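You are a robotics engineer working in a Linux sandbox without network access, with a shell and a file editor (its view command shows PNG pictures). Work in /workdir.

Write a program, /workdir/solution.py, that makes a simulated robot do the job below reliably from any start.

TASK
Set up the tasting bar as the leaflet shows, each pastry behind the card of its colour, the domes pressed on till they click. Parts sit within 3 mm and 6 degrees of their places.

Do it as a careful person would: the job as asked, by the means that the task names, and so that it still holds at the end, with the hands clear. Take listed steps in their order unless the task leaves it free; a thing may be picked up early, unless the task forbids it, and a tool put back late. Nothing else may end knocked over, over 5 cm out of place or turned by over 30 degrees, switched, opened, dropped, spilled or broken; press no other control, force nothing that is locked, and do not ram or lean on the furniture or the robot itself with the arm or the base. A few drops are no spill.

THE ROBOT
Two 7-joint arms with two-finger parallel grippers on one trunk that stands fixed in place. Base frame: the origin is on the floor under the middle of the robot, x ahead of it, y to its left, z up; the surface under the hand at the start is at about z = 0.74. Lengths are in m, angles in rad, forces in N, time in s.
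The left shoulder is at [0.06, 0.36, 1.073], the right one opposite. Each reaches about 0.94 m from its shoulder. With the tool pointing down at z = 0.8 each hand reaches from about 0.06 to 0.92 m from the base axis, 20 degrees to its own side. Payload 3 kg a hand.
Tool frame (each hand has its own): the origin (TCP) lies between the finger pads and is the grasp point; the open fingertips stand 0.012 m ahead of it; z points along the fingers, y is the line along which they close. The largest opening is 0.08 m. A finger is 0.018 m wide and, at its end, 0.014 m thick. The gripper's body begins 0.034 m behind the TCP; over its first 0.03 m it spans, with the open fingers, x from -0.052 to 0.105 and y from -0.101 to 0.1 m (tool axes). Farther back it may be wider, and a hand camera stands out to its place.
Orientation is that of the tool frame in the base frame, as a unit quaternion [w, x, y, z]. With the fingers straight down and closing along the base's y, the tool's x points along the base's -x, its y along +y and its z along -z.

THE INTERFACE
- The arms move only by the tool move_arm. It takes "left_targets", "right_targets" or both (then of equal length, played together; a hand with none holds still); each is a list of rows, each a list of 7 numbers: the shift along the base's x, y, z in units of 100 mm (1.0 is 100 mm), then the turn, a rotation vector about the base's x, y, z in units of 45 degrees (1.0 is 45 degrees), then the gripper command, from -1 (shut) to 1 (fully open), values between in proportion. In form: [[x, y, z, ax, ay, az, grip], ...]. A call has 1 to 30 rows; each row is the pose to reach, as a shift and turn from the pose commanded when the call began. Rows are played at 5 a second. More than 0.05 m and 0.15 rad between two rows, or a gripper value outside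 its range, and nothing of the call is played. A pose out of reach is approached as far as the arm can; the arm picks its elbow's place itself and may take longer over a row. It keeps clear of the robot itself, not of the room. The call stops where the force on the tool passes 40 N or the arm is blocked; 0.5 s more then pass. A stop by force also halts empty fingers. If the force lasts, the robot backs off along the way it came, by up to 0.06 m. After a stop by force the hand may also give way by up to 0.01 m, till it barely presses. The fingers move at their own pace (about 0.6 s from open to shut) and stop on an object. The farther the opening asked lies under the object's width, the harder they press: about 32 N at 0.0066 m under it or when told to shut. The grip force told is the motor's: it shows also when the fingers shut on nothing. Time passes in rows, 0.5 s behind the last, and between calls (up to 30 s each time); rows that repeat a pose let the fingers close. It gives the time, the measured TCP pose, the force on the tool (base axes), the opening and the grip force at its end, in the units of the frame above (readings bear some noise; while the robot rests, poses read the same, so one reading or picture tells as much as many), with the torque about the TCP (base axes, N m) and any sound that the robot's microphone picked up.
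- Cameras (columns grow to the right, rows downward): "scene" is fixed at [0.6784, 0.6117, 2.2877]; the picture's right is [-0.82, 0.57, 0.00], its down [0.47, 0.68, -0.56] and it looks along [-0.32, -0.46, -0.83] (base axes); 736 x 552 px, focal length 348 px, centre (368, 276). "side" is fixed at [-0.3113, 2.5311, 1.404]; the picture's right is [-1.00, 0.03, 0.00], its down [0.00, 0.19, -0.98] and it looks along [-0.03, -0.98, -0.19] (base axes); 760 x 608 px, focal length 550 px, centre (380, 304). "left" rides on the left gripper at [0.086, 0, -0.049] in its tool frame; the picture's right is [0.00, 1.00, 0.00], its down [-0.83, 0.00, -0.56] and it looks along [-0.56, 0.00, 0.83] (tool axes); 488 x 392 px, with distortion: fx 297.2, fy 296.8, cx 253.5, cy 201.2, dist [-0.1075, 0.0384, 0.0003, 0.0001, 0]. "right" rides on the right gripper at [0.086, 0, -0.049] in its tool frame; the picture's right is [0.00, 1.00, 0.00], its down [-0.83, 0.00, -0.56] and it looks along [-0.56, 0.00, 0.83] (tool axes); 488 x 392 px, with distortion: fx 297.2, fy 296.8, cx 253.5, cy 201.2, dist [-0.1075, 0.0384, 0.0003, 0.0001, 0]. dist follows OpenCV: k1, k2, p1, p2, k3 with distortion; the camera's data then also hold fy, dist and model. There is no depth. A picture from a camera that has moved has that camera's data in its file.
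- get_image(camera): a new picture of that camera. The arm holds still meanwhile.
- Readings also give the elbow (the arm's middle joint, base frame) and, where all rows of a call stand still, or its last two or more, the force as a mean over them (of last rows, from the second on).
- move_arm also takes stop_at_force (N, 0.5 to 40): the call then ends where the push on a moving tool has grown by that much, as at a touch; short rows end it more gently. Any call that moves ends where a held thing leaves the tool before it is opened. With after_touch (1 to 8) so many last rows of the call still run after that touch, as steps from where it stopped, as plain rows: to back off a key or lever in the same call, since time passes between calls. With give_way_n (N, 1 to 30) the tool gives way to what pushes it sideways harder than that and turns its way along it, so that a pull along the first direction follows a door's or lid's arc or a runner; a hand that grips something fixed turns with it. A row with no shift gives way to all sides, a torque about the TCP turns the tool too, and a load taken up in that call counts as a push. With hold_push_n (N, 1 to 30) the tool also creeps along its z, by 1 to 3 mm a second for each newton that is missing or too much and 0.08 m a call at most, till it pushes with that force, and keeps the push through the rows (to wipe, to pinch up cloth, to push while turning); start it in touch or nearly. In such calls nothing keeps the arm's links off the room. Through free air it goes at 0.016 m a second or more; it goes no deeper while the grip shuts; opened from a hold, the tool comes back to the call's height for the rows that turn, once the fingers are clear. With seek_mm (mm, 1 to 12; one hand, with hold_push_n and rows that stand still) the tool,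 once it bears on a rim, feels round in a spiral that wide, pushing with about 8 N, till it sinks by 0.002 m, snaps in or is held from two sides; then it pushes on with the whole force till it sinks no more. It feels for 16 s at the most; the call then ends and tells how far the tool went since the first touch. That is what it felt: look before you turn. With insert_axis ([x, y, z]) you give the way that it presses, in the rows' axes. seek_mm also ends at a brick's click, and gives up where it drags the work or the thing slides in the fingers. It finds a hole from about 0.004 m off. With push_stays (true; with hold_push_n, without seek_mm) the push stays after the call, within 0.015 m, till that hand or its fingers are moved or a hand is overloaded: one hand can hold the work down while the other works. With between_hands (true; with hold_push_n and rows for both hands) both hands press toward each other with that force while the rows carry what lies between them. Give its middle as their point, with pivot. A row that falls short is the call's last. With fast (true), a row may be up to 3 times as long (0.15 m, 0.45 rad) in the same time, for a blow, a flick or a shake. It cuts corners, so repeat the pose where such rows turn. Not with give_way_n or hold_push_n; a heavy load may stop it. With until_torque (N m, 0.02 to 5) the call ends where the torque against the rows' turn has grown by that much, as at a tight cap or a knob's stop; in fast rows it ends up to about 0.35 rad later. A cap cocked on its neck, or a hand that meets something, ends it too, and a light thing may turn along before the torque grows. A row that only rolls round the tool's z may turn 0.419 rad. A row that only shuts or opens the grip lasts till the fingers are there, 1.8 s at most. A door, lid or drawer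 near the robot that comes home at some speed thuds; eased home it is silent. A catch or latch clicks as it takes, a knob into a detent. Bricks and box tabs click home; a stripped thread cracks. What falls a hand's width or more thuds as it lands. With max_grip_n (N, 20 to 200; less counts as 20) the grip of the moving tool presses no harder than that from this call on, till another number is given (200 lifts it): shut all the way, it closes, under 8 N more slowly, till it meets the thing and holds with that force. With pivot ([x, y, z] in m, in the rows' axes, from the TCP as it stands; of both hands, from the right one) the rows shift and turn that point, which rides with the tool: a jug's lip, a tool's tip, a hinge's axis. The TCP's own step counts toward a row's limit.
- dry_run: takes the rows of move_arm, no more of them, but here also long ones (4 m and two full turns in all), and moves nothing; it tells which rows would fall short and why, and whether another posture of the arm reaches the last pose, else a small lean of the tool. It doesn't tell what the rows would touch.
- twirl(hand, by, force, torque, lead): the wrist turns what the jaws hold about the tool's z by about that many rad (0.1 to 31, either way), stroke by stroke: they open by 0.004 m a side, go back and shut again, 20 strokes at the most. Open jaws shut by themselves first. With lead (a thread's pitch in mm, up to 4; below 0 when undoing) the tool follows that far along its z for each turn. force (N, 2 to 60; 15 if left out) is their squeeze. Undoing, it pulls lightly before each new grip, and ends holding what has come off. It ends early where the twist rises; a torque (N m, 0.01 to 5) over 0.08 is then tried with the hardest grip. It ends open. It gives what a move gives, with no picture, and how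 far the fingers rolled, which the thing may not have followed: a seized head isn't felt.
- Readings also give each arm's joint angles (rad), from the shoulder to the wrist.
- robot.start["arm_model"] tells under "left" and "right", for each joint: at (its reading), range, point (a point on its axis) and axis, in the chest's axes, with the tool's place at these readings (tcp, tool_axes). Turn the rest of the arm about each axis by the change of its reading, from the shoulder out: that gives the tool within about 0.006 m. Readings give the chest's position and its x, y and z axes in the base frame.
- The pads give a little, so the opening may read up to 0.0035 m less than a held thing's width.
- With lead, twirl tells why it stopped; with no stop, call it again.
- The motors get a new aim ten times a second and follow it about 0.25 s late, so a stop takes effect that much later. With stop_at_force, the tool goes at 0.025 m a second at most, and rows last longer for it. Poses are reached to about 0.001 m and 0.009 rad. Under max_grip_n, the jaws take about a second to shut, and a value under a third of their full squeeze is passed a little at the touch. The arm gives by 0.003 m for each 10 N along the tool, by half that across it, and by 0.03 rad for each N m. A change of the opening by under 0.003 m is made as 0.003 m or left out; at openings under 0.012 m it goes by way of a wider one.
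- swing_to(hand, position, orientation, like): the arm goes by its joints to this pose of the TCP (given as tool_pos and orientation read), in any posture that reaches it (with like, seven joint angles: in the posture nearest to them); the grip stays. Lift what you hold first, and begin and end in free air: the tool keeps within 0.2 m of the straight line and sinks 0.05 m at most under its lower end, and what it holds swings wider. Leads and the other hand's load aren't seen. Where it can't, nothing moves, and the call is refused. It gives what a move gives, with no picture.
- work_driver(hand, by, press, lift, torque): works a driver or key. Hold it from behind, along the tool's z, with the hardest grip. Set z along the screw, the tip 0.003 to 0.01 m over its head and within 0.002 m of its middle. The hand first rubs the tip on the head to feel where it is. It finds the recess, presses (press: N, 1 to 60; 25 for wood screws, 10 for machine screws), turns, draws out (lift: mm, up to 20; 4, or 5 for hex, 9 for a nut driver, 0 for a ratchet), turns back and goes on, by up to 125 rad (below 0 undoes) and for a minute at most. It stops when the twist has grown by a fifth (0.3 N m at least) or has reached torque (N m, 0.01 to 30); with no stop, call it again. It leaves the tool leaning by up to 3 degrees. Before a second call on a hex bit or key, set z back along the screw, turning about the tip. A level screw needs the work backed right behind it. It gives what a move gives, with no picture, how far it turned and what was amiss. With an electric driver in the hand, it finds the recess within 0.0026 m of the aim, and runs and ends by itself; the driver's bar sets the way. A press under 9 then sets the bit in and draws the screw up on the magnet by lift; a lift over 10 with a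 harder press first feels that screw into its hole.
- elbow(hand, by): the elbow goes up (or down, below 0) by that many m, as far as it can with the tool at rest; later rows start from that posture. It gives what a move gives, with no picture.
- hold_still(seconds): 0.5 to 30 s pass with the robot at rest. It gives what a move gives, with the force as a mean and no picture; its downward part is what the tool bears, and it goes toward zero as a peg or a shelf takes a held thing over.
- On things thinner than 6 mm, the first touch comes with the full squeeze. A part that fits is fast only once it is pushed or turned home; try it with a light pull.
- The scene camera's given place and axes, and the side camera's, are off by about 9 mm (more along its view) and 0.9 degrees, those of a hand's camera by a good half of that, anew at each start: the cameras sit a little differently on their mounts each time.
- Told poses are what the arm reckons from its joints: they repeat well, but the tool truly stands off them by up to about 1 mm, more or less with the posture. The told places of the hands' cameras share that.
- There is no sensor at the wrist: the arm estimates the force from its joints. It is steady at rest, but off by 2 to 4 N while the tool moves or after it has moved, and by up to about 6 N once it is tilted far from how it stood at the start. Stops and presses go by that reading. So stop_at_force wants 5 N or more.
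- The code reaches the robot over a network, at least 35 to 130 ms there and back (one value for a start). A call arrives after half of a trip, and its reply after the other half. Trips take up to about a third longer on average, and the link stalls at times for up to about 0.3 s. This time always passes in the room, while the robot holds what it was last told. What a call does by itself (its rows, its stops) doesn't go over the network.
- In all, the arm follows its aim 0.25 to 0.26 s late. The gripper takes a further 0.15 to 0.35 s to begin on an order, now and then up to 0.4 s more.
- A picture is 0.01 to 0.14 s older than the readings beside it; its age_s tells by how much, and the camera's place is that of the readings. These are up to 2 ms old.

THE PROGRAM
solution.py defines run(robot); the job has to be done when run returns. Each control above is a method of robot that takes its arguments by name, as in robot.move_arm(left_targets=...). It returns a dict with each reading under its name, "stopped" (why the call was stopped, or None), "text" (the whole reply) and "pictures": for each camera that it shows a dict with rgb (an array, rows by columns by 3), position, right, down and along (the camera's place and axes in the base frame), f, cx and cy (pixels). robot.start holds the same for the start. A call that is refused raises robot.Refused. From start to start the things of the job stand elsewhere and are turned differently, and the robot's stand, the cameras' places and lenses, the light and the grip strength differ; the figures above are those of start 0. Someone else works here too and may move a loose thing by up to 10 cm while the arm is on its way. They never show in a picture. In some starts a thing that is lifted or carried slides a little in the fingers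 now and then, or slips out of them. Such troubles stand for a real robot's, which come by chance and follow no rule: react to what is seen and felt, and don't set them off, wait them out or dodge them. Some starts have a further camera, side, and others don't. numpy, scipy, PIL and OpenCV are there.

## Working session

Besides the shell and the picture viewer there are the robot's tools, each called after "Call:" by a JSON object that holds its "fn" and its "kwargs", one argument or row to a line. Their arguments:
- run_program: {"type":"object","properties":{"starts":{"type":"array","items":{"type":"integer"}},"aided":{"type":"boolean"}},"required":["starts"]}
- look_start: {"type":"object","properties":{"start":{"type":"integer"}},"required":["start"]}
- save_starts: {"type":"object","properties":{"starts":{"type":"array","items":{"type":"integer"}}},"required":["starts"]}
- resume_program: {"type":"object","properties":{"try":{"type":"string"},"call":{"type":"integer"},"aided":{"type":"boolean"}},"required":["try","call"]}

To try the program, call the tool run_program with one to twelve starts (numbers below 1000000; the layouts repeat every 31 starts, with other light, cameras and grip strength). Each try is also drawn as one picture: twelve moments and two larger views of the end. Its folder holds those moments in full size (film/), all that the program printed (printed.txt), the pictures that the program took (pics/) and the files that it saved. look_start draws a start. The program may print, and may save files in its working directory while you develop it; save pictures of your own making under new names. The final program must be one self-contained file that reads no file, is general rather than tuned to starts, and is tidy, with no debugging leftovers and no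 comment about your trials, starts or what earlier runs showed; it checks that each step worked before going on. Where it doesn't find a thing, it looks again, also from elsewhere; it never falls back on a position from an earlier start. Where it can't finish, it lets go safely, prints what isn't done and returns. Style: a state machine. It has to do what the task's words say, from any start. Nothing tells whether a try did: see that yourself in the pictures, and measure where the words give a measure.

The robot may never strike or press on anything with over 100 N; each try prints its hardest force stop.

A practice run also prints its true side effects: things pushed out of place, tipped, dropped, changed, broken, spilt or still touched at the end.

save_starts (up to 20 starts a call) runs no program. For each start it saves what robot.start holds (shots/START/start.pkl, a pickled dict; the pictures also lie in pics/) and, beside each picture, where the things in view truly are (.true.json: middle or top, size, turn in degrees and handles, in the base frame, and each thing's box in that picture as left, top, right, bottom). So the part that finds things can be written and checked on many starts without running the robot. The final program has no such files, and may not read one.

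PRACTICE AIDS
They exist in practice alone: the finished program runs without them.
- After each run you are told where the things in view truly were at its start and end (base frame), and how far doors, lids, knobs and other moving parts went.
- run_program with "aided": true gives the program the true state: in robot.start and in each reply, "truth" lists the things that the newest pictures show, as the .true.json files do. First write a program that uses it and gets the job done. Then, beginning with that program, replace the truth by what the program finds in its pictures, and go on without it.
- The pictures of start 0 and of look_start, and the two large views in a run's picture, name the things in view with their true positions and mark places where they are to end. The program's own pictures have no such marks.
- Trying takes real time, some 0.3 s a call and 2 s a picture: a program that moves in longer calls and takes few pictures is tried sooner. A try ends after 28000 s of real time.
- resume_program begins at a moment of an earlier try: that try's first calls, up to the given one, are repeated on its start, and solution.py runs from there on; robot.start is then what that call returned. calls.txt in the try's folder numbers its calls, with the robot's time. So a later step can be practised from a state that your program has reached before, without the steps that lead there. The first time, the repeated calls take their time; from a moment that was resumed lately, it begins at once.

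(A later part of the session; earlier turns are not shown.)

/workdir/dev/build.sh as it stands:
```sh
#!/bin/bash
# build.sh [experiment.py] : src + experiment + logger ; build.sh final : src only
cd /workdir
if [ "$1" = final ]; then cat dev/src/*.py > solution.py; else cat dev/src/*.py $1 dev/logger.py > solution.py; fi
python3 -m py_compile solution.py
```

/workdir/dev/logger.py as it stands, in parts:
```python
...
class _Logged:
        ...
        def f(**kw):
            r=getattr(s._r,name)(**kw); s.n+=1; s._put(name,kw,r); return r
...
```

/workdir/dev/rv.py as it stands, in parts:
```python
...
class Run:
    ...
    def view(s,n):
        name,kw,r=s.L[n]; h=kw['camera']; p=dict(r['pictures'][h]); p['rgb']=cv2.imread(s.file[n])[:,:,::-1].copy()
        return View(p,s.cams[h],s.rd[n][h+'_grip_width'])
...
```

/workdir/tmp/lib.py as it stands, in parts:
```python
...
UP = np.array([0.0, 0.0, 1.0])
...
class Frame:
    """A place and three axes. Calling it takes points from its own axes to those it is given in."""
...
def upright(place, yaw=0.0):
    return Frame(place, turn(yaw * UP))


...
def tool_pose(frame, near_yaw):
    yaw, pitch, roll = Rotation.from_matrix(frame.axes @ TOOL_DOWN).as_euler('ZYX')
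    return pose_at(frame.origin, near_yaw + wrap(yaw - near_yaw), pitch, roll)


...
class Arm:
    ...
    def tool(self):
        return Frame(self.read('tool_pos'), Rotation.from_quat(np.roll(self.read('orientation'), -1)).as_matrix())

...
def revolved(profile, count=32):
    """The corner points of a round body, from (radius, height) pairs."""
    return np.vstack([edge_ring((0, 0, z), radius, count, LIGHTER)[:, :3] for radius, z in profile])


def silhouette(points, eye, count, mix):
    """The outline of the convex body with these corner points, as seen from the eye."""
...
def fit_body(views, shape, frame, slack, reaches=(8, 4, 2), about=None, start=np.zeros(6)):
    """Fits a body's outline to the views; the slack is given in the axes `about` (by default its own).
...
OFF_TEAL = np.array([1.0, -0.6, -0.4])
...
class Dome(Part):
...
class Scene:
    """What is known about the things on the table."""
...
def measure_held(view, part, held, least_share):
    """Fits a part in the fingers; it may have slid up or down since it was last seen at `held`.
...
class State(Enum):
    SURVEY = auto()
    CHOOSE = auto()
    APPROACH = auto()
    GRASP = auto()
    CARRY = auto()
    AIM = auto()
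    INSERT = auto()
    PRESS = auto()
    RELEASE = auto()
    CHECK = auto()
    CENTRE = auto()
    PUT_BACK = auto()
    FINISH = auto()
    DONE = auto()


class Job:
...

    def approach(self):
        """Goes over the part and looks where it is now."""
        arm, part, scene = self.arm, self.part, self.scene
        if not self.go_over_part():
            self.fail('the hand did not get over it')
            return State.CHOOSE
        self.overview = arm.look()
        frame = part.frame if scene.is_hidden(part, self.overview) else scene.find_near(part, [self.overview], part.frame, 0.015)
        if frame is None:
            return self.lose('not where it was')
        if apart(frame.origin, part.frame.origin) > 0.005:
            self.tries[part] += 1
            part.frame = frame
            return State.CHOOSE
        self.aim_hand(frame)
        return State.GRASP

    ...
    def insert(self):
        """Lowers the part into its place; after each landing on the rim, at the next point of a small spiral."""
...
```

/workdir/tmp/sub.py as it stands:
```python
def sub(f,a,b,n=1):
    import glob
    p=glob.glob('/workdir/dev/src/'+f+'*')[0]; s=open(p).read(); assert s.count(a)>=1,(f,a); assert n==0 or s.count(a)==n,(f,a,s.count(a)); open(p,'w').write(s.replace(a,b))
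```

```bash
cd /workdir && cat > tmp/e1.py <<'E'
import sys; sys.path.insert(0,'/workdir/tmp')
from sub import sub
sub('25','''    KNOB = revolved([(0.0074, 0.03), (0.0074, 0.039), (0.0065, 0.04)])
''','''    KNOB = revolved([(0.0074, 0.03), (0.0074, 0.039), (0.0065, 0.04)])
    STEM = revolved([(0.005, 0.0254)])
''')
sub('25','''0.3 * np.linalg.norm(knob[:, 3:5], axis=1))]
''','''0.3 * np.linalg.norm(knob[:, 3:5], axis=1))]

    def held_outline(self, eye):
        outline = silhouette(np.vstack([self.KNOB, self.STEM]), eye, 200, OFF_TEAL)
        return outline[(outline[:, 2] > 0.039) | (outline[:, 2] < 0.0255)]
''')
E
python3 tmp/e1.py; cat > dev/t_dome.py <<'E'
"in-hand fit of domes at the last look before the first landing, against the slide that the final seat shows"
import sys; sys.path.insert(0,'/workdir/dev')
from rv import *
P=Scene().parts
for run in sys.argv[1:]:
    R=Run(run); o=[]
    for i,x in enumerate(R.S):
        if x['part'] is None or P[x['part']].name!='dome': continue
        if x['state']=='grasp': first=None; held=x['held'] and Frame(*x['held'])
        if x['state']=='aim' and first is None: first=x
        if x['state']=='release' and first:
            n=max(m for m in R.file if m<=first['n1']); v=R.view(n); h=R.L[n][1]['camera']
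            true=(R.rd[x['n0']+1][h+'_tool_pos'][2]-first['goal'][2])*1e3
            fit=measure_held(v,Dome(),held,.7); b=v.tool@held
            level=upright(v.tool.origin,tool_pose(v.tool,0)[3])
            z=max((fit_body([v],Dome().held_outline,Frame(-d*UP)@b,(0,.0003,.002,0,0,0),(4,2),about=level) for d in np.arange(-2,9)*.002),key=lambda f:f.count)
            o.append('%.1f: %.1f(%.2f %d) z%.1f(%.2f)'%(true,(b.origin-fit.frame.origin)[2]*1e3,fit.share,fit.count,(b.origin-z.frame.origin)[2]*1e3,z.share))
    print(run[-3:],' | '.join(o))
E
python3 dev/t_dome.py 033_start{45,46,47,48,49,51} 031_start{2,7,10}
```

```text
t45 -1.5: 0.0(0.84 64) z-0.2(0.83) | -1.2: 0.0(0.92 72) z-0.1(0.87) | -1.2: 0.0(0.82 62) z0.2(0.72) | -1.0: 0.0(0.97 72) z-0.1(0.95)
t46 -0.0: 0.0(0.90 70) z0.4(0.91) | -1.7: 0.0(0.85 66) z0.2(0.85) | -1.1: 0.0(0.56 42) z0.4(0.55) | -1.5: 0.0(0.36 27) z0.2(0.38)
t47 -0.7: 0.0(0.78 61) z-0.4(0.81) | 2.1: 3.3(1.00 70) z3.5(1.00) | -2.1: 0.0(0.97 74) z-0.9(0.92) | 0.1: 0.0(0.47 36) z1.3(0.49)
t48 -1.2: 0.0(0.95 74) z0.1(0.96) | -0.5: 0.0(0.92 71) z0.1(0.96) | -0.8: 0.0(0.90 71) z0.1(0.89) | -1.4: 0.0(0.43 33) z0.4(0.46)
t49 -1.2: 0.0(0.59 46) z0.8(0.56) | -1.0: 0.0(0.87 67) z0.5(0.90) | -0.5: 0.0(0.91 72) z0.3(0.87) | -0.7: 0.0(0.77 60) z0.1(0.77)
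t51 0.2: 2.1(1.00 79) z2.3(1.00) | 6.0: 7.0(1.00 77) z7.2(1.00) | 3.6: 5.1(0.99 75) z4.9(0.97) | -1.0: 0.0(0.79 61) z-0.4(0.90)
rt2 -1.0: 0.0(0.76 58) z0.1(0.84) | -2.1: 0.0(0.57 43) z0.3(0.62) | -0.7: 0.0(0.47 35) z0.4(0.57)
rt7 -0.5: 0.0(0.34 28) z-1.1(0.35) | -1.6: 0.0(0.88 70) z-0.5(0.92) | -2.2: 0.0(0.73 56) z-0.7(0.84) | -2.5: 0.0(0.94 76) z-0.8(0.82)
t10 -1.0: 0.0(0.84 66) z0.5(0.91) | -0.9: 0.0(0.79 61) z0.7(0.78) | -1.0: 0.0(0.59 45) z0.6(0.69) | -0.3: 0.0(0.87 62) z0.5(0.92)
```

```bash
cd /workdir && cat > tmp/e1.py <<'E'
import sys; sys.path.insert(0,'/workdir/tmp')
from sub import sub
sub('25',"0.0195, 0.0244, 0.004, 0.027, 0.015","0.0195, 0.0244, 0.004, 0.0275, 0.0145")
sub('25',"drop, play, grip_force, is_soft = 0.006,","drop, play, grip_force, is_soft = 0.0055,")
E
python3 tmp/e1.py
cat > dev/odd.py <<'E'
"odd.py RUN.. : the unusual lines of the traces, short"
import sys,re
for run in sys.argv[1:]:
    o=[]
    for l in open(f'/workdir/runs/{run}/trace.txt'):
        w=l.split(); n,st,nx,part=w[0],w[2],w[4],w[5]
        if '!!' in l: o.append(f"{n} {st} {part} !!{l.split('!!')[1].strip()[:34]}")
        elif st=='insert' and nx=='AIM': o.append(f"{n} miss {part[-4:]} {w[-1][4:]}")
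        elif st=='choose' and 'Spot' in l and nx=='APPROACH': o.append(f"{n} relay {part}")
        elif st=='survey' and len(w)>w.index('missing')+1: o.append(f"{n} missing {' '.join(w[w.index('missing')+1:])}")
        elif st=='approach' and nx=='CHOOSE': o.append(f"{n} moved {part}")
    print(run[-9:],'nudges',sum(' centre > ' in l for l in open(f'/workdir/runs/{run}/trace.txt')),'|',' | '.join(o))
E
python3 dev/odd.py 033_start{45,46,47,48,49,51}; python3 dev/bias.py 033_start{45,46,47,48,49,51} | tail -1
```

```text
3_start45 nudges 2 | 396 miss card 32.0 | 401 miss card 31.8 | 460 relay rod
3_start46 nudges 3 | 463 relay rod
3_start47 nudges 1 | 301 miss dome 23.6 | 306 miss dome 24.5 | 313 miss dome 29.3 | 432 carry yellow_card !!slipped out | 490 relay yellow_card | 537 miss card 32.0 | 671 grasp sign !!slipped out
3_start48 nudges 1 | 
3_start49 nudges 2 | 91 miss cup 24.5 | 209 approach purple_pastry !!not where it was | 270 grasp purple_pastry !!slipped out | 505 miss dome 24.1 | 563 miss card 31.1 | 599 relay rod
3_start51 nudges 1 | 63 carry cup !!slipped out | 249 grasp yellow_pastry !!slipped out | 396 approach dome !!not where it was | 473 miss dome 22.5 | 478 miss dome 22.6 | 483 miss dome 23.2 | 488 miss dome 24.5 | 494 miss dome 28.5 | 530 miss dome 27.6 | 535 miss dome 25.2 | 540 miss dome 24.9 | 545 miss dome 25.1 | 550 miss dome 24.6 | 557 miss dome 29.0 | 596 miss dome 24.7 | 601 miss dome 25.0 | 606 miss dome 25.3 | 612 miss dome 28.7 | 642 carry dome !!slipped out
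pastry 34 board uv, tool xy, seen xy, later uv: mean [-0.21  0.12 -0.05  0.13 -0.14  0.22 -0.17  0.14] sd [0.9  0.86 1.01 0.76 1.12 0.64 0.82 1.07] seen-true sd [0.62 0.45]
```

```bash
cd /workdir && cat tmp/fn.sh; ls dev/exp_*; cat dev/exp_inj*.py 2>/dev/null; cat tmp/mkexp.py
```

```text
mkinj () 
{ 
    ( echo;
    echo "SEED=$1; KINDS=$2; DROP=$3";
    cat dev/exp_inject.py ) > tmp/exp.py;
    dev/build.sh tmp/exp.py
}
dev/exp_a.py
dev/exp_b.py
dev/exp_c.py
dev/exp_common.py
dev/exp_d.py
dev/exp_drop.py
dev/exp_e.py
dev/exp_inject.py
dev/exp_survey.py


def run(robot):
    import random
    key = int(abs(robot.start['left_tool_pos'][0]) * 1e5); rnd = random.Random(key + SEED)
    job = Job(robot); sc = job.scene; dropped = set()
    kinds = KINDS[key % len(KINDS)] if isinstance(KINDS, list) else KINDS
    job.given_up.update(s for s in sc.seats if s.kind.name not in kinds)
    carry = Job.carry
    def carry2(self):
        part, arm = self.part, self.arm
        if part in dropped or part.name not in DROP or not isinstance(self.seat, Seat) or rnd.random() > DROP[part.name]: return carry(self)
        dropped.add(part)
        route = find_route(arm, arm.pose, raised(self.plan.place, LOOK_HEIGHT), sc.solids(), hand_body(arm.opening, part, self.held))
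        if route:
            poses = spaced([arm.pose, *route], 0.18 / ROWS_A_SECOND, 0.125)
            k = rnd.randrange(min(2, len(poses) - 1), len(poses))
            if k: arm.play(poses[:k])
        arm.set_opening(self.grip.width + 0.006)
        arm.set_opening(self.grip.width + 0.02)
        return self.lose('TEST DROP')
    Job.carry = carry2
    job.run()
"mkexp.py RUN call body.py : solution.py = src + state of that run at that call + body"
import sys; sys.path.insert(0,'/workdir/dev')
from rv import *
import base64,subprocess
R=Run(sys.argv[1]); n=int(sys.argv[2]); x=[s for s in R.S if s['n1']<=n][-1]; st=R.L[0][2]
blob=base64.b64encode(pickle.dumps(dict(x=x,arm_model=st['arm_model'],chest=st['chest position'],trodden=[np.array(f[0]) for f,k in R.S[0]['parts'] if f],first=R.S[0]))).decode()
open('/workdir/tmp/exp.py','w').write('''
import pickle as _p,base64 as _b
_S=_p.loads(_b.b64decode(%r))
def restore(robot):
    robot.start.setdefault('arm_model',_S['arm_model']); robot.start.setdefault('chest position',_S['chest'])
    job=Job(robot); x=_S['x']; sc=job.scene; F=lambda f:f and Frame(*f); sc.board=F(x['board']); sc.leaflet=F(x['leaflet'])
    for y in (_S['first'],x):
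        for p,(f,k) in zip(sc.parts,y['parts']): p.frame=F(f); p.seat=None if k is None else sc.seats[k]
        sc.note_holders()
    sc.trodden=_S['trodden']; job.surveys=1
    for a in job.arms:
        c=x['cams'][a.name]; a.camera=Camera.__new__(Camera); a.camera.seat=Frame(*c[0]); a.camera.correction=c[1]; a.camera.table_tint=c[2]
        p=a.pose; a.yaw=math.atan2(p[1]-a.shoulder[1],p[0]-a.shoulder[0])+a.side*a.read('joint angles')[6]*(1 if a.side>0 else 1)*a.side*a.side
        a.asked_opening=0.0 if a.squeeze>8 else a.opening
    return job,x
'''%blob+open(sys.argv[3]).read())
subprocess.run(['/workdir/dev/build.sh','tmp/exp.py'])
```

```bash
cd /workdir && . tmp/fn.sh; mkinj 11 "('toothpick pot','rod','sign')" "{'toothpick pot':1,'sign':1}"
```

```text
(no output)
```

Call:
{"fn": "run_program", "kwargs": {
  "starts": [45,46,48,51],
  "aided": true
}}

```text
start 45: the program ran to its end; ended at 645 s after 410 calls; force stops 0; side effects: none; picture: runs/034_start45/film.png
truly, at the start (base frame, m): tasting board middle [0.642, 0.154, 0.755], turned -91.0 degrees; sample cup middle [0.645, 0.484, 0.75], turned -150.0 degrees; green bakpia pastry middle [0.793, 0.362, 0.756], turned 85.0 degrees; green flavour card middle [0.778, -0.065, 0.768], turned -89.0 degrees; sample cup middle [0.367, 0.223, 0.75], turned 61.0 degrees; yellow bakpia pastry middle [0.803, 0.482, 0.756], turned 85.0 degrees; yellow flavour card middle [0.78, -0.225, 0.768], turned -89.0 degrees; sample cup middle [0.807, 0.603, 0.75], turned -142.0 degrees; purple bakpia pastry middle [0.789, 0.302, 0.756], turned 85.0 degrees; purple flavour card middle [0.776, 0.015, 0.768], turned -89.0 degrees; sample cup middle [0.379, 0.498, 0.75], turned 3.0 degrees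; brown bakpia pastry middle [0.798, 0.422, 0.756], turned 85.0 degrees; brown flavour card middle [0.779, -0.145, 0.768], turned -89.0 degrees; sign rod middle [0.778, 0.172, 0.813], turned 90.0 degrees; sign rod middle [0.777, 0.102, 0.813], turned 90.0 degrees; tasting sign middle [0.513, 0.15, 0.762], turned -104.0 degrees
truly, at the end (base frame, m): tasting board middle [0.642, 0.154, 0.755], turned -91.0 degrees; sample cup middle [0.645, 0.484, 0.75], turned -150.0 degrees; green bakpia pastry middle [0.793, 0.362, 0.756], turned 85.0 degrees; green flavour card middle [0.778, -0.065, 0.768], turned -89.0 degrees; sample cup middle [0.367, 0.223, 0.75], turned 61.0 degrees; yellow bakpia pastry middle [0.803, 0.482, 0.756], turned 85.0 degrees; yellow flavour card middle [0.78, -0.225, 0.768], turned -89.0 degrees; sample cup middle [0.807, 0.603, 0.75], turned -142.0 degrees; purple bakpia pastry middle [0.789, 0.302, 0.756], turned 85.0 degrees; purple flavour card middle [0.776, 0.015, 0.768], turned -89.0 degrees; sample cup middle [0.379, 0.498, 0.75], turned 3.0 degrees; brown bakpia pastry middle [0.798, 0.422, 0.756], turned 85.0 degrees; brown flavour card middle [0.779, -0.145, 0.768], turned -89.0 degrees; sign rod middle [0.699, 0.253, 0.82], turned 117.0 degrees; sign rod middle [0.695, 0.053, 0.82], turned 130.0 degrees; tasting sign middle [0.697, 0.153, 0.893], turned -91.0 degrees
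toothpick pot: TEST DROP
sign: TEST DROP
sign: is not in its place
Not done: cup
Not done: cup
Not done: cup
Not done: cup
Not done: green pastry
Not done: yellow pastry
Not done: purple pastry
Not done: brown pastry
Not done: dome
Not done: dome
Not done: dome
Not done: dome
Not done: green card
Not done: yellow card
Not done: purple card
Not done: brown card
Not done: sign

start 46: the program ran to its end; ended at 593 s after 404 calls; force stops 0; side effects: none; picture: runs/034_start46/film.png
truly, at the start (base frame, m): tasting board middle [0.643, -0.032, 0.755], turned -91.0 degrees; sample cup middle [0.515, 0.213, 0.75], turned 22.0 degrees; green bakpia pastry middle [0.812, 0.186, 0.756], turned 90.0 degrees; green flavour card middle [0.78, -0.24, 0.768], turned -90.0 degrees; sample cup middle [0.502, 0.334, 0.75], turned 58.0 degrees; yellow bakpia pastry middle [0.811, 0.306, 0.756], turned 90.0 degrees; yellow flavour card middle [0.78, -0.4, 0.768], turned -90.0 degrees; sample cup middle [0.604, 0.282, 0.75], turned 117.0 degrees; purple bakpia pastry middle [0.813, 0.126, 0.756], turned 90.0 degrees; purple flavour card middle [0.78, -0.16, 0.768], turned -90.0 degrees; sample cup middle [0.712, 0.386, 0.75], turned 27.0 degrees; brown bakpia pastry middle [0.812, 0.246, 0.756], turned 90.0 degrees; brown flavour card middle [0.78, -0.32, 0.768], turned -90.0 degrees; sign rod middle [0.791, 0.007, 0.813], turned 73.0 degrees; sign rod middle [0.77, -0.06, 0.813], turned 73.0 degrees; tasting sign middle [0.446, 0.03, 0.762], turned 38.0 degrees
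truly, at the end (base frame, m): tasting board middle [0.643, -0.032, 0.755], turned -91.0 degrees; sample cup middle [0.515, 0.213, 0.75], turned 22.0 degrees; green bakpia pastry middle [0.812, 0.186, 0.756], turned 90.0 degrees; sample cup middle [0.502, 0.334, 0.75], turned 58.0 degrees; yellow bakpia pastry middle [0.811, 0.306, 0.756], turned 90.0 degrees; yellow flavour card middle [0.78, -0.4, 0.768], turned -90.0 degrees; sample cup middle [0.604, 0.282, 0.75], turned 117.0 degrees; purple bakpia pastry middle [0.813, 0.126, 0.756], turned 90.0 degrees; sample cup middle [0.712, 0.386, 0.75], turned 27.0 degrees; brown bakpia pastry middle [0.812, 0.246, 0.756], turned 90.0 degrees; brown flavour card middle [0.78, -0.32, 0.768], turned -90.0 degrees; sign rod middle [0.7, 0.067, 0.819], turned 72.0 degrees; sign rod middle [0.696, -0.133, 0.819], turned 71.0 degrees; tasting sign middle [0.698, -0.033, 0.892], turned -92.0 degrees; toothpick pot middle [0.722, -0.446, 0.757], turned 168.0 degrees; dome lid middle [0.576, -0.564, 0.759], turned -129.0 degrees
toothpick pot: TEST DROP
toothpick pot: not where it was
sign: TEST DROP
Not done: cup
Not done: cup
Not done: cup
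Not done: cup
Not done: green pastry
Not done: yellow pastry
Not done: purple pastry
Not done: brown pastry
Not done: dome
Not done: dome
Not done: dome
Not done: dome
Not done: green card
Not done: yellow card
Not done: purple card
Not done: brown card
Not done: toothpick pot

start 48: the program ran to its end; ended at 546 s after 363 calls; force stops 0; side effects: none; picture: runs/034_start48/film.png
truly, at the start (base frame, m): tasting board middle [0.6, 0.036, 0.755], turned -94.0 degrees; sample cup middle [0.489, 0.324, 0.75], turned 129.0 degrees; green bakpia pastry middle [0.83, 0.265, 0.756], turned 86.0 degrees; green flavour card middle [0.769, -0.129, 0.768], turned -83.0 degrees; sample cup middle [0.645, 0.497, 0.75], turned 155.0 degrees; yellow bakpia pastry middle [0.839, 0.385, 0.756], turned 86.0 degrees; yellow flavour card middle [0.787, -0.287, 0.768], turned -83.0 degrees; sample cup middle [0.719, 0.326, 0.75], turned 101.0 degrees; purple bakpia pastry middle [0.825, 0.205, 0.756], turned 86.0 degrees; purple flavour card middle [0.759, -0.049, 0.768], turned -83.0 degrees; sample cup middle [0.515, 0.421, 0.75], turned -94.0 degrees; brown bakpia pastry middle [0.834, 0.325, 0.756], turned 86.0 degrees; brown flavour card middle [0.778, -0.208, 0.768], turned -83.0 degrees; sign rod middle [0.766, 0.109, 0.813], turned 97.0 degrees; sign rod middle [0.775, 0.04, 0.813], turned 97.0 degrees; tasting sign middle [0.427, 0.14, 0.762], turned -101.0 degrees
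truly, at the end (base frame, m): tasting board middle [0.6, 0.036, 0.755], turned -94.0 degrees; sample cup middle [0.489, 0.324, 0.75], turned 129.0 degrees; green bakpia pastry middle [0.83, 0.265, 0.756], turned 86.0 degrees; green flavour card middle [0.769, -0.129, 0.768], turned -83.0 degrees; sample cup middle [0.645, 0.497, 0.75], turned 155.0 degrees; yellow bakpia pastry middle [0.839, 0.385, 0.756], turned 86.0 degrees; yellow flavour card middle [0.787, -0.287, 0.768], turned -83.0 degrees; sample cup middle [0.719, 0.326, 0.75], turned 101.0 degrees; purple bakpia pastry middle [0.825, 0.205, 0.756], turned 86.0 degrees; purple flavour card middle [0.759, -0.049, 0.768], turned -83.0 degrees; sample cup middle [0.515, 0.421, 0.75], turned -94.0 degrees; brown bakpia pastry middle [0.834, 0.325, 0.756], turned 86.0 degrees; brown flavour card middle [0.778, -0.208, 0.768], turned -83.0 degrees; sign rod middle [0.661, 0.132, 0.819], turned 93.0 degrees; sign rod middle [0.648, -0.068, 0.819], turned 94.0 degrees; tasting sign middle [0.654, 0.032, 0.892], turned -94.0 degrees
toothpick pot: TEST DROP
sign: TEST DROP
Not done: cup
Not done: cup
Not done: cup
Not done: cup
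Not done: green pastry
Not done: yellow pastry
Not done: purple pastry
Not done: brown pastry
Not done: dome
Not done: dome
Not done: dome
Not done: dome
Not done: green card
Not done: yellow card
Not done: purple card
Not done: brown card

start 51: the program ran to its end; ended at 723 s after 483 calls; force stops 0; side effects: none; picture: runs/034_start51/film.png
truly, at the start (base frame, m): tasting board middle [0.627, 0.025, 0.755], turned -91.0 degrees; sample cup middle [0.391, 0.364, 0.75], turned -135.0 degrees; green bakpia pastry middle [0.771, 0.224, 0.756], turned 91.0 degrees; green flavour card middle [0.77, -0.201, 0.768], turned -88.0 degrees; sample cup middle [0.394, 0.183, 0.75], turned 81.0 degrees; yellow bakpia pastry middle [0.77, 0.344, 0.756], turned 91.0 degrees; yellow flavour card middle [0.775, -0.361, 0.768], turned -88.0 degrees; sample cup middle [0.902, 0.272, 0.75], turned 58.0 degrees; purple bakpia pastry middle [0.772, 0.164, 0.756], turned 91.0 degrees; purple flavour card middle [0.768, -0.121, 0.768], turned -88.0 degrees; sample cup middle [0.605, 0.396, 0.75], turned 7.0 degrees; brown bakpia pastry middle [0.771, 0.284, 0.756], turned 91.0 degrees; brown flavour card middle [0.773, -0.281, 0.768], turned -88.0 degrees; sign rod middle [0.812, 0.074, 0.813], turned 100.0 degrees; sign rod middle [0.825, 0.005, 0.813], turned 100.0 degrees; tasting sign middle [0.415, 0.052, 0.762], turned -39.0 degrees
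truly, at the end (base frame, m): tasting board middle [0.627, 0.025, 0.755], turned -91.0 degrees; sample cup middle [0.391, 0.364, 0.75], turned -135.0 degrees; green bakpia pastry middle [0.771, 0.224, 0.756], turned 91.0 degrees; green flavour card middle [0.77, -0.201, 0.768], turned -88.0 degrees; sample cup middle [0.394, 0.183, 0.75], turned 81.0 degrees; yellow bakpia pastry middle [0.77, 0.344, 0.756], turned 91.0 degrees; yellow flavour card middle [0.775, -0.361, 0.768], turned -88.0 degrees; sample cup middle [0.902, 0.272, 0.75], turned 58.0 degrees; purple bakpia pastry middle [0.772, 0.164, 0.756], turned 91.0 degrees; purple flavour card middle [0.768, -0.121, 0.768], turned -88.0 degrees; sample cup middle [0.605, 0.396, 0.75], turned 7.0 degrees; brown bakpia pastry middle [0.771, 0.284, 0.756], turned 91.0 degrees; brown flavour card middle [0.773, -0.281, 0.768], turned -88.0 degrees; sign rod middle [0.684, 0.124, 0.819], turned 99.0 degrees; sign rod middle [0.68, -0.076, 0.819], turned 99.0 degrees; tasting sign middle [0.682, 0.024, 0.892], turned -91.0 degrees
toothpick pot: TEST DROP
sign: TEST DROP
sign: slipped out
sign: slipped out
Not done: cup
Not done: cup
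Not done: cup
Not done: cup
Not done: green pastry
Not done: yellow pastry
Not done: purple pastry
Not done: brown pastry
Not done: dome
Not done: dome
Not done: dome
Not done: dome
Not done: green card
Not done: yellow card
Not done: purple card
Not done: brown card
```

```bash
cd /workdir; ls; ls -d runs/* 2>/dev/null | tail -12; cat tmp/fn.sh
```

```text
__pycache__
dev
pics
runs
shots
solution.py
start0
tmp
runs/032_start49
runs/032_start51
runs/033_start45
runs/033_start46
runs/033_start47
runs/033_start48
runs/033_start49
runs/033_start51
runs/034_start45
runs/034_start46
runs/034_start48
runs/034_start51
mkinj () 
{ 
    ( echo;
    echo "SEED=$1; KINDS=$2; DROP=$3";
    cat dev/exp_inject.py ) > tmp/exp.py;
    dev/build.sh tmp/exp.py
}
```

```bash
cd /workdir; wc -l dev/src/*; cat dev/src/00_head* dev/src/02_parts* dev/src/05_arm*
```

```text
   105 dev/src/00_head.py
    33 dev/src/02_parts.py
   159 dev/src/05_arm.py
   124 dev/src/10_view.py
   164 dev/src/15_edges.py
   113 dev/src/20_board.py
    43 dev/src/22_leaflet.py
   404 dev/src/25_looks.py
   340 dev/src/30_scene.py
   123 dev/src/35_reach.py
   156 dev/src/40_plan.py
   433 dev/src/50_job.py
  2197 total
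"""Sets up the tasting bar: cups, pastries, domes, cards, toothpick pot, rods and sign, in the leaflet's order.

The hand cameras are calibrated on the finger pads and the board. Parts are spotted by colour and measured by
fitting their outlines; a planner picks the hand, the grip and a clear path; a state machine does and checks each step.
"""
import copy
import itertools
import math
from collections import Counter, namedtuple
from enum import Enum, auto

import cv2
import numpy as np
from scipy.optimize import least_squares
from scipy.spatial.transform import Rotation

DEG = math.pi / 180
UP = np.array([0.0, 0.0, 1.0])
TOOL_DOWN = np.diag([-1.0, 1.0, -1.0])


# ---------------------------------------------------------------- geometry (metres, radians)

def unit(v):
    v = np.asarray(v, float)
    return v / np.maximum(np.linalg.norm(v, axis=-1, keepdims=True), 1e-12)


def wrap(angle, period=2 * math.pi):
    return (angle + period / 2) % period - period / 2


def turn(rotation_vector):
    return cv2.Rodrigues(np.array(rotation_vector, float))[0]


def corners(x, y, z):
    return np.array(list(itertools.product(x, y, z)), float)


class Frame:
    """A place and three axes. Calling it takes points from its own axes to those it is given in."""

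    def __init__(self, origin, axes=np.eye(3)):
        self.origin, self.axes = np.array(origin, float), axes

    def __call__(self, points):
        return np.asarray(points, float) @ self.axes.T + self.origin

    def __matmul__(self, other):
        return Frame(self(other.origin), self.axes @ other.axes)

    def local(self, points):
        return (np.asarray(points, float) - self.origin) @ self.axes

    def inverse(self):
        return Frame(-self.origin @ self.axes, self.axes.T)

    def moved(self, change):
        """This frame after a shift and a turn (six numbers) in its own axes."""
        return self @ Frame(change[:3], turn(change[3:]))

    @property
    def yaw(self):
        return math.atan2(self.axes[1, 0], self.axes[0, 0])

    @property
    def tilt(self):
        return math.acos(np.clip(self.axes[2, 2], -1, 1))


def upright(place, yaw=0.0):
    return Frame(place, turn(yaw * UP))


def like(frame, other):
    """The frame, or the one turned half round its z, whichever points more like the other."""
    return frame if frame.axes[:, 0] @ other.axes[:, 0] >= 0 else frame.moved((0, 0, 0, 0, 0, math.pi))


def apart(a, b):
    """The distance of two places as seen from above."""
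    return math.hypot(a[0] - b[0], a[1] - b[1])


def pose_at(point, yaw, pitch=0.0, roll=0.0):
    """A tool pose. Yaw counts whole turns; pitch leans the tool about its closing axis, camera side up."""
    return np.array([point[0], point[1], point[2], yaw, pitch, roll], float)


def tool_axes(poses):
    return Rotation.from_euler('ZYX', np.asarray(poses)[..., 3:]).as_matrix() @ TOOL_DOWN


def tool_frame(pose):
    return Frame(pose[:3], tool_axes(pose))


def tool_pose(frame, near_yaw):
    yaw, pitch, roll = Rotation.from_matrix(frame.axes @ TOOL_DOWN).as_euler('ZYX')
    return pose_at(frame.origin, near_yaw + wrap(yaw - near_yaw), pitch, roll)


def raised(poses, by):
    return poses + np.array([0, 0, by, 0, 0, 0])


# ---------------------------------------------------------------- the table and the board

TABLE_Z = 0.74
WORK_X, WORK_Y = (0.22, 1.02), (-0.74, 0.78)

# The board's x runs from left to right as its front shows it, its y from the front to the back.
BOARD_HALF, BOARD_TOP = (0.2, 0.0725), 0.03
WELL_X, WELL_Y = (-0.145, -0.067, 0.011, 0.089), -0.0005
SLOT_Y = -0.0525
POT_WELL_X = 0.165
HOLE_X, HOLE_Y = (-0.1, 0.1), 0.0545
FLAVOURS = ('green', 'yellow', 'purple', 'brown')       # from left to right, as the leaflet shows them


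class Solid:
    """An upright box with rounded corners in its frame; without half widths it is a cylinder."""

    def __init__(self, frame, half, radius, low, high):
        self.frame, self.half, self.radius, self.low, self.high = frame, half, radius, low, high
        angle = np.arange(12) * math.pi / 6
        ring = radius * np.c_[np.cos(angle), np.sin(angle), 0 * angle]
        box = corners({-half[0], half[0]}, {-half[1], half[1]}, (low, high))
        self.hull = frame((box[:, None] + ring).reshape(-1, 3))
        self.bounds = self.hull.min(axis=0), self.hull.max(axis=0)

    def distance(self, points):
        p = self.frame.local(points)
        x, y = np.abs(p[..., 0]) - self.half[0], np.abs(p[..., 1]) - self.half[1]
        side = np.hypot(np.maximum(x, 0), np.maximum(y, 0)) + np.minimum(np.maximum(x, y), 0) - self.radius
        end = np.maximum(self.low - p[..., 2], p[..., 2] - self.high)
        return np.hypot(np.maximum(side, 0), np.maximum(end, 0)) + np.minimum(np.maximum(side, end), 0)


# ---------------------------------------------------------------- the arms

ROWS_A_SECOND, MOST_ROWS = 5, 30
FULL_OPENING = 0.08
PLAIN_POSTURE = [-0.32, -0.4, 0.0, 2.3, 0.0, 1.45, -0.32]


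class Link:
    """The connection to the robot; keeps the newest readings and the sounds heard."""

    def __init__(self, robot):
        self.robot, self.readings, self.sounds = robot, robot.start, []

    def call(self, control, **arguments):
        reply = getattr(self.robot, control)(**arguments)
        if 'left_tool_pos' in reply:
            self.readings = reply
        if reply.get('heard'):
            self.sounds.append(str(reply['heard']))
        return reply


class Arm:
    """One arm with its gripper and its hand camera."""

    def __init__(self, link, name):
        self.link, self.name = link, name
        self.side = 1.0 if name == 'left' else -1.0
        start = link.robot.start
        model = start['arm_model'][name]
        self.shoulder = np.array(start['chest position']) + model['point'][0]
        self.yaw_range = model['range'][6]
        self.yaw, self.asked_opening, self.camera = 0.0, FULL_OPENING, None
        self.park = pose_at((0.42, 0.48 * self.side, 1.12), 0.0, 15 * DEG)

    def read(self, what):
        return np.array(self.link.readings[f'{self.name}_{what}'], float)

    @property
    def tool(self):
        return Frame(self.read('tool_pos'), Rotation.from_quat(np.roll(self.read('orientation'), -1)).as_matrix())

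    @property
    def pose(self):
        return tool_pose(self.tool, self.yaw)

    @property
    def opening(self):
        return float(self.read('grip_width'))

    @property
    def push(self):
        """The upward force on the tool."""
        return float(self.read('ft_force')[2])

    @property
    def squeeze(self):
        return float(self.read('grasp_force'))

    @property
    def twist(self):
        """The roll of the upper arm, which creeps away from zero as the hand goes round the table."""
        return abs(self.read('joint angles')[2])

    def swing_home(self):
        """Goes by the joints to the parking pose, in the arm's plain posture."""
        x, y, z, w = Rotation.from_matrix(tool_axes(self.park)).as_quat()
        try:
            self.link.call('swing_to', hand=self.name, position=self.park[:3].tolist(), orientation=[w, x, y, z], like=PLAIN_POSTURE)
            self.yaw = self.park[3]
        except self.link.robot.Refused as refusal:
            print('The arm could not be parked:', refusal)

    def rows(self, shifts, turns, openings=None):
        openings = np.full(len(shifts), self.asked_opening) if openings is None else np.array(openings)
        grips = np.clip(2 * openings / FULL_OPENING - 1, -1, 1)
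        return {f'{self.name}_targets': np.c_[shifts * 10, turns / (45 * DEG), grips].tolist()}

    def rows_to(self, poses):
        tool = self.tool
        turns = Rotation.from_matrix(tool_axes(poses) @ tool.axes.T).as_rotvec()
        past_half_turn = np.abs(turns[:, 2] - (poses[:, 3] - self.pose[3])) > math.pi
        turns[past_half_turn] -= 2 * math.pi * unit(turns[past_half_turn])
        return self.rows(poses[:, :3] - tool.origin, turns)

    def play(self, poses, **options):
        """Plays these poses, one a row. Returns whether the arm got through them all."""
        calls = max(len(poses) / MOST_ROWS, np.ptp(np.array(poses)[:, 3]) / (130 * DEG))
        for part in np.array_split(np.array(poses), math.ceil(calls)):
            reply = self.link.call('move_arm', **self.rows_to(part), **options)
            self.yaw = min(part[:, 3], key=lambda yaw: abs(wrap(yaw - self.pose[3])))
            if reply['stopped'] or 'out of reach' in reply['text']:
                return False
        return True

    def move(self, *waypoints, speed=0.18):
        """Goes through the waypoints in straight lines and comes to rest. Returns whether it got there."""
        poses = spaced([self.pose, *waypoints], speed / ROWS_A_SECOND, 0.125)
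        return self.play(poses + [poses[-1]])

    def rise(self, by, speed=0.1):
        return self.move(raised(self.pose, by), speed=speed)

    def lower(self, goal, force, step=0.004):
        """Goes down to the goal until it is there or touches something; returns the height left.

        The force is estimated and may jump in free air, so a touch counts when it repeats at the same height.
        """
        last_stop = math.inf
        while True:
            height = self.pose[2] - goal[2]
            heights = np.linspace(height, 0, max(1, math.ceil(height / step)) + 1)[1:]
            arrived = self.play([raised(goal, z) for z in heights], stop_at_force=force)
            height = self.pose[2] - goal[2]
            if arrived or height < 0.0012 or height > last_stop - 0.001:
                return height
            last_stop, goal = height, raised(self.pose, -height)

    def nudge(self, shift, **options):
        """Shifts the commanded pose, also while the tool presses on something."""
        shifts = np.outer([0.5, 1, 1], shift)
        return self.link.call('move_arm', **self.rows(shifts, 0 * shifts), **options)

    def set_opening(self, opening, **options):
        self.asked_opening = opening
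        self.nudge(np.zeros(3), **options)

    def cradle(self, openings, sink):
        """Takes the fingers through these openings, one a row, while the tool sinks a little."""
        shifts = np.outer(np.minimum(np.arange(1, len(openings) + 1) / 2, 1), -sink * UP)
        self.asked_opening = openings[-1]
        self.link.call('move_arm', **self.rows(shifts, 0 * shifts, openings))

    def can_follow(self, waypoints):
        """Asks the robot whether the arm can go through these waypoints from where it is."""
        poses = [a + (b - a) * t for a, b in itertools.pairwise([self.pose, *waypoints])
                 for t in np.linspace(0, 1, math.ceil(abs(b[3] - a[3]) / (45 * DEG) + 1e-9) + 1)[1:]]
        try:
            return 'fall short' not in self.link.call('dry_run', **self.rows_to(np.array(poses)))['text']
        except self.link.robot.Refused:
            return False

    def look(self):
        picture = self.link.call('get_image', camera=self.name)['pictures'][self.name]
        self.camera = self.camera or Camera(picture, self.tool)
        return View(picture, self.camera, self.opening)


def spaced(waypoints, shift_step, turn_step):
    """Poses along the waypoints, at most one step apart, with a soft start and stop on each leg."""
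    poses = []
    for a, b in itertools.pairwise(waypoints):
        steps = max(np.linalg.norm(b[:3] - a[:3]) / shift_step, np.linalg.norm(b[3:] - a[3:]) / turn_step)
        weights = np.ones(1) if steps < 0.5 else np.r_[0.5, np.ones(math.ceil(steps - 1 + 1e-9)), 0.5]
        if steps > 0.01 or not poses:
            poses += [a + (b - a) * t for t in np.cumsum(weights) / weights.sum()]
    return poses
```

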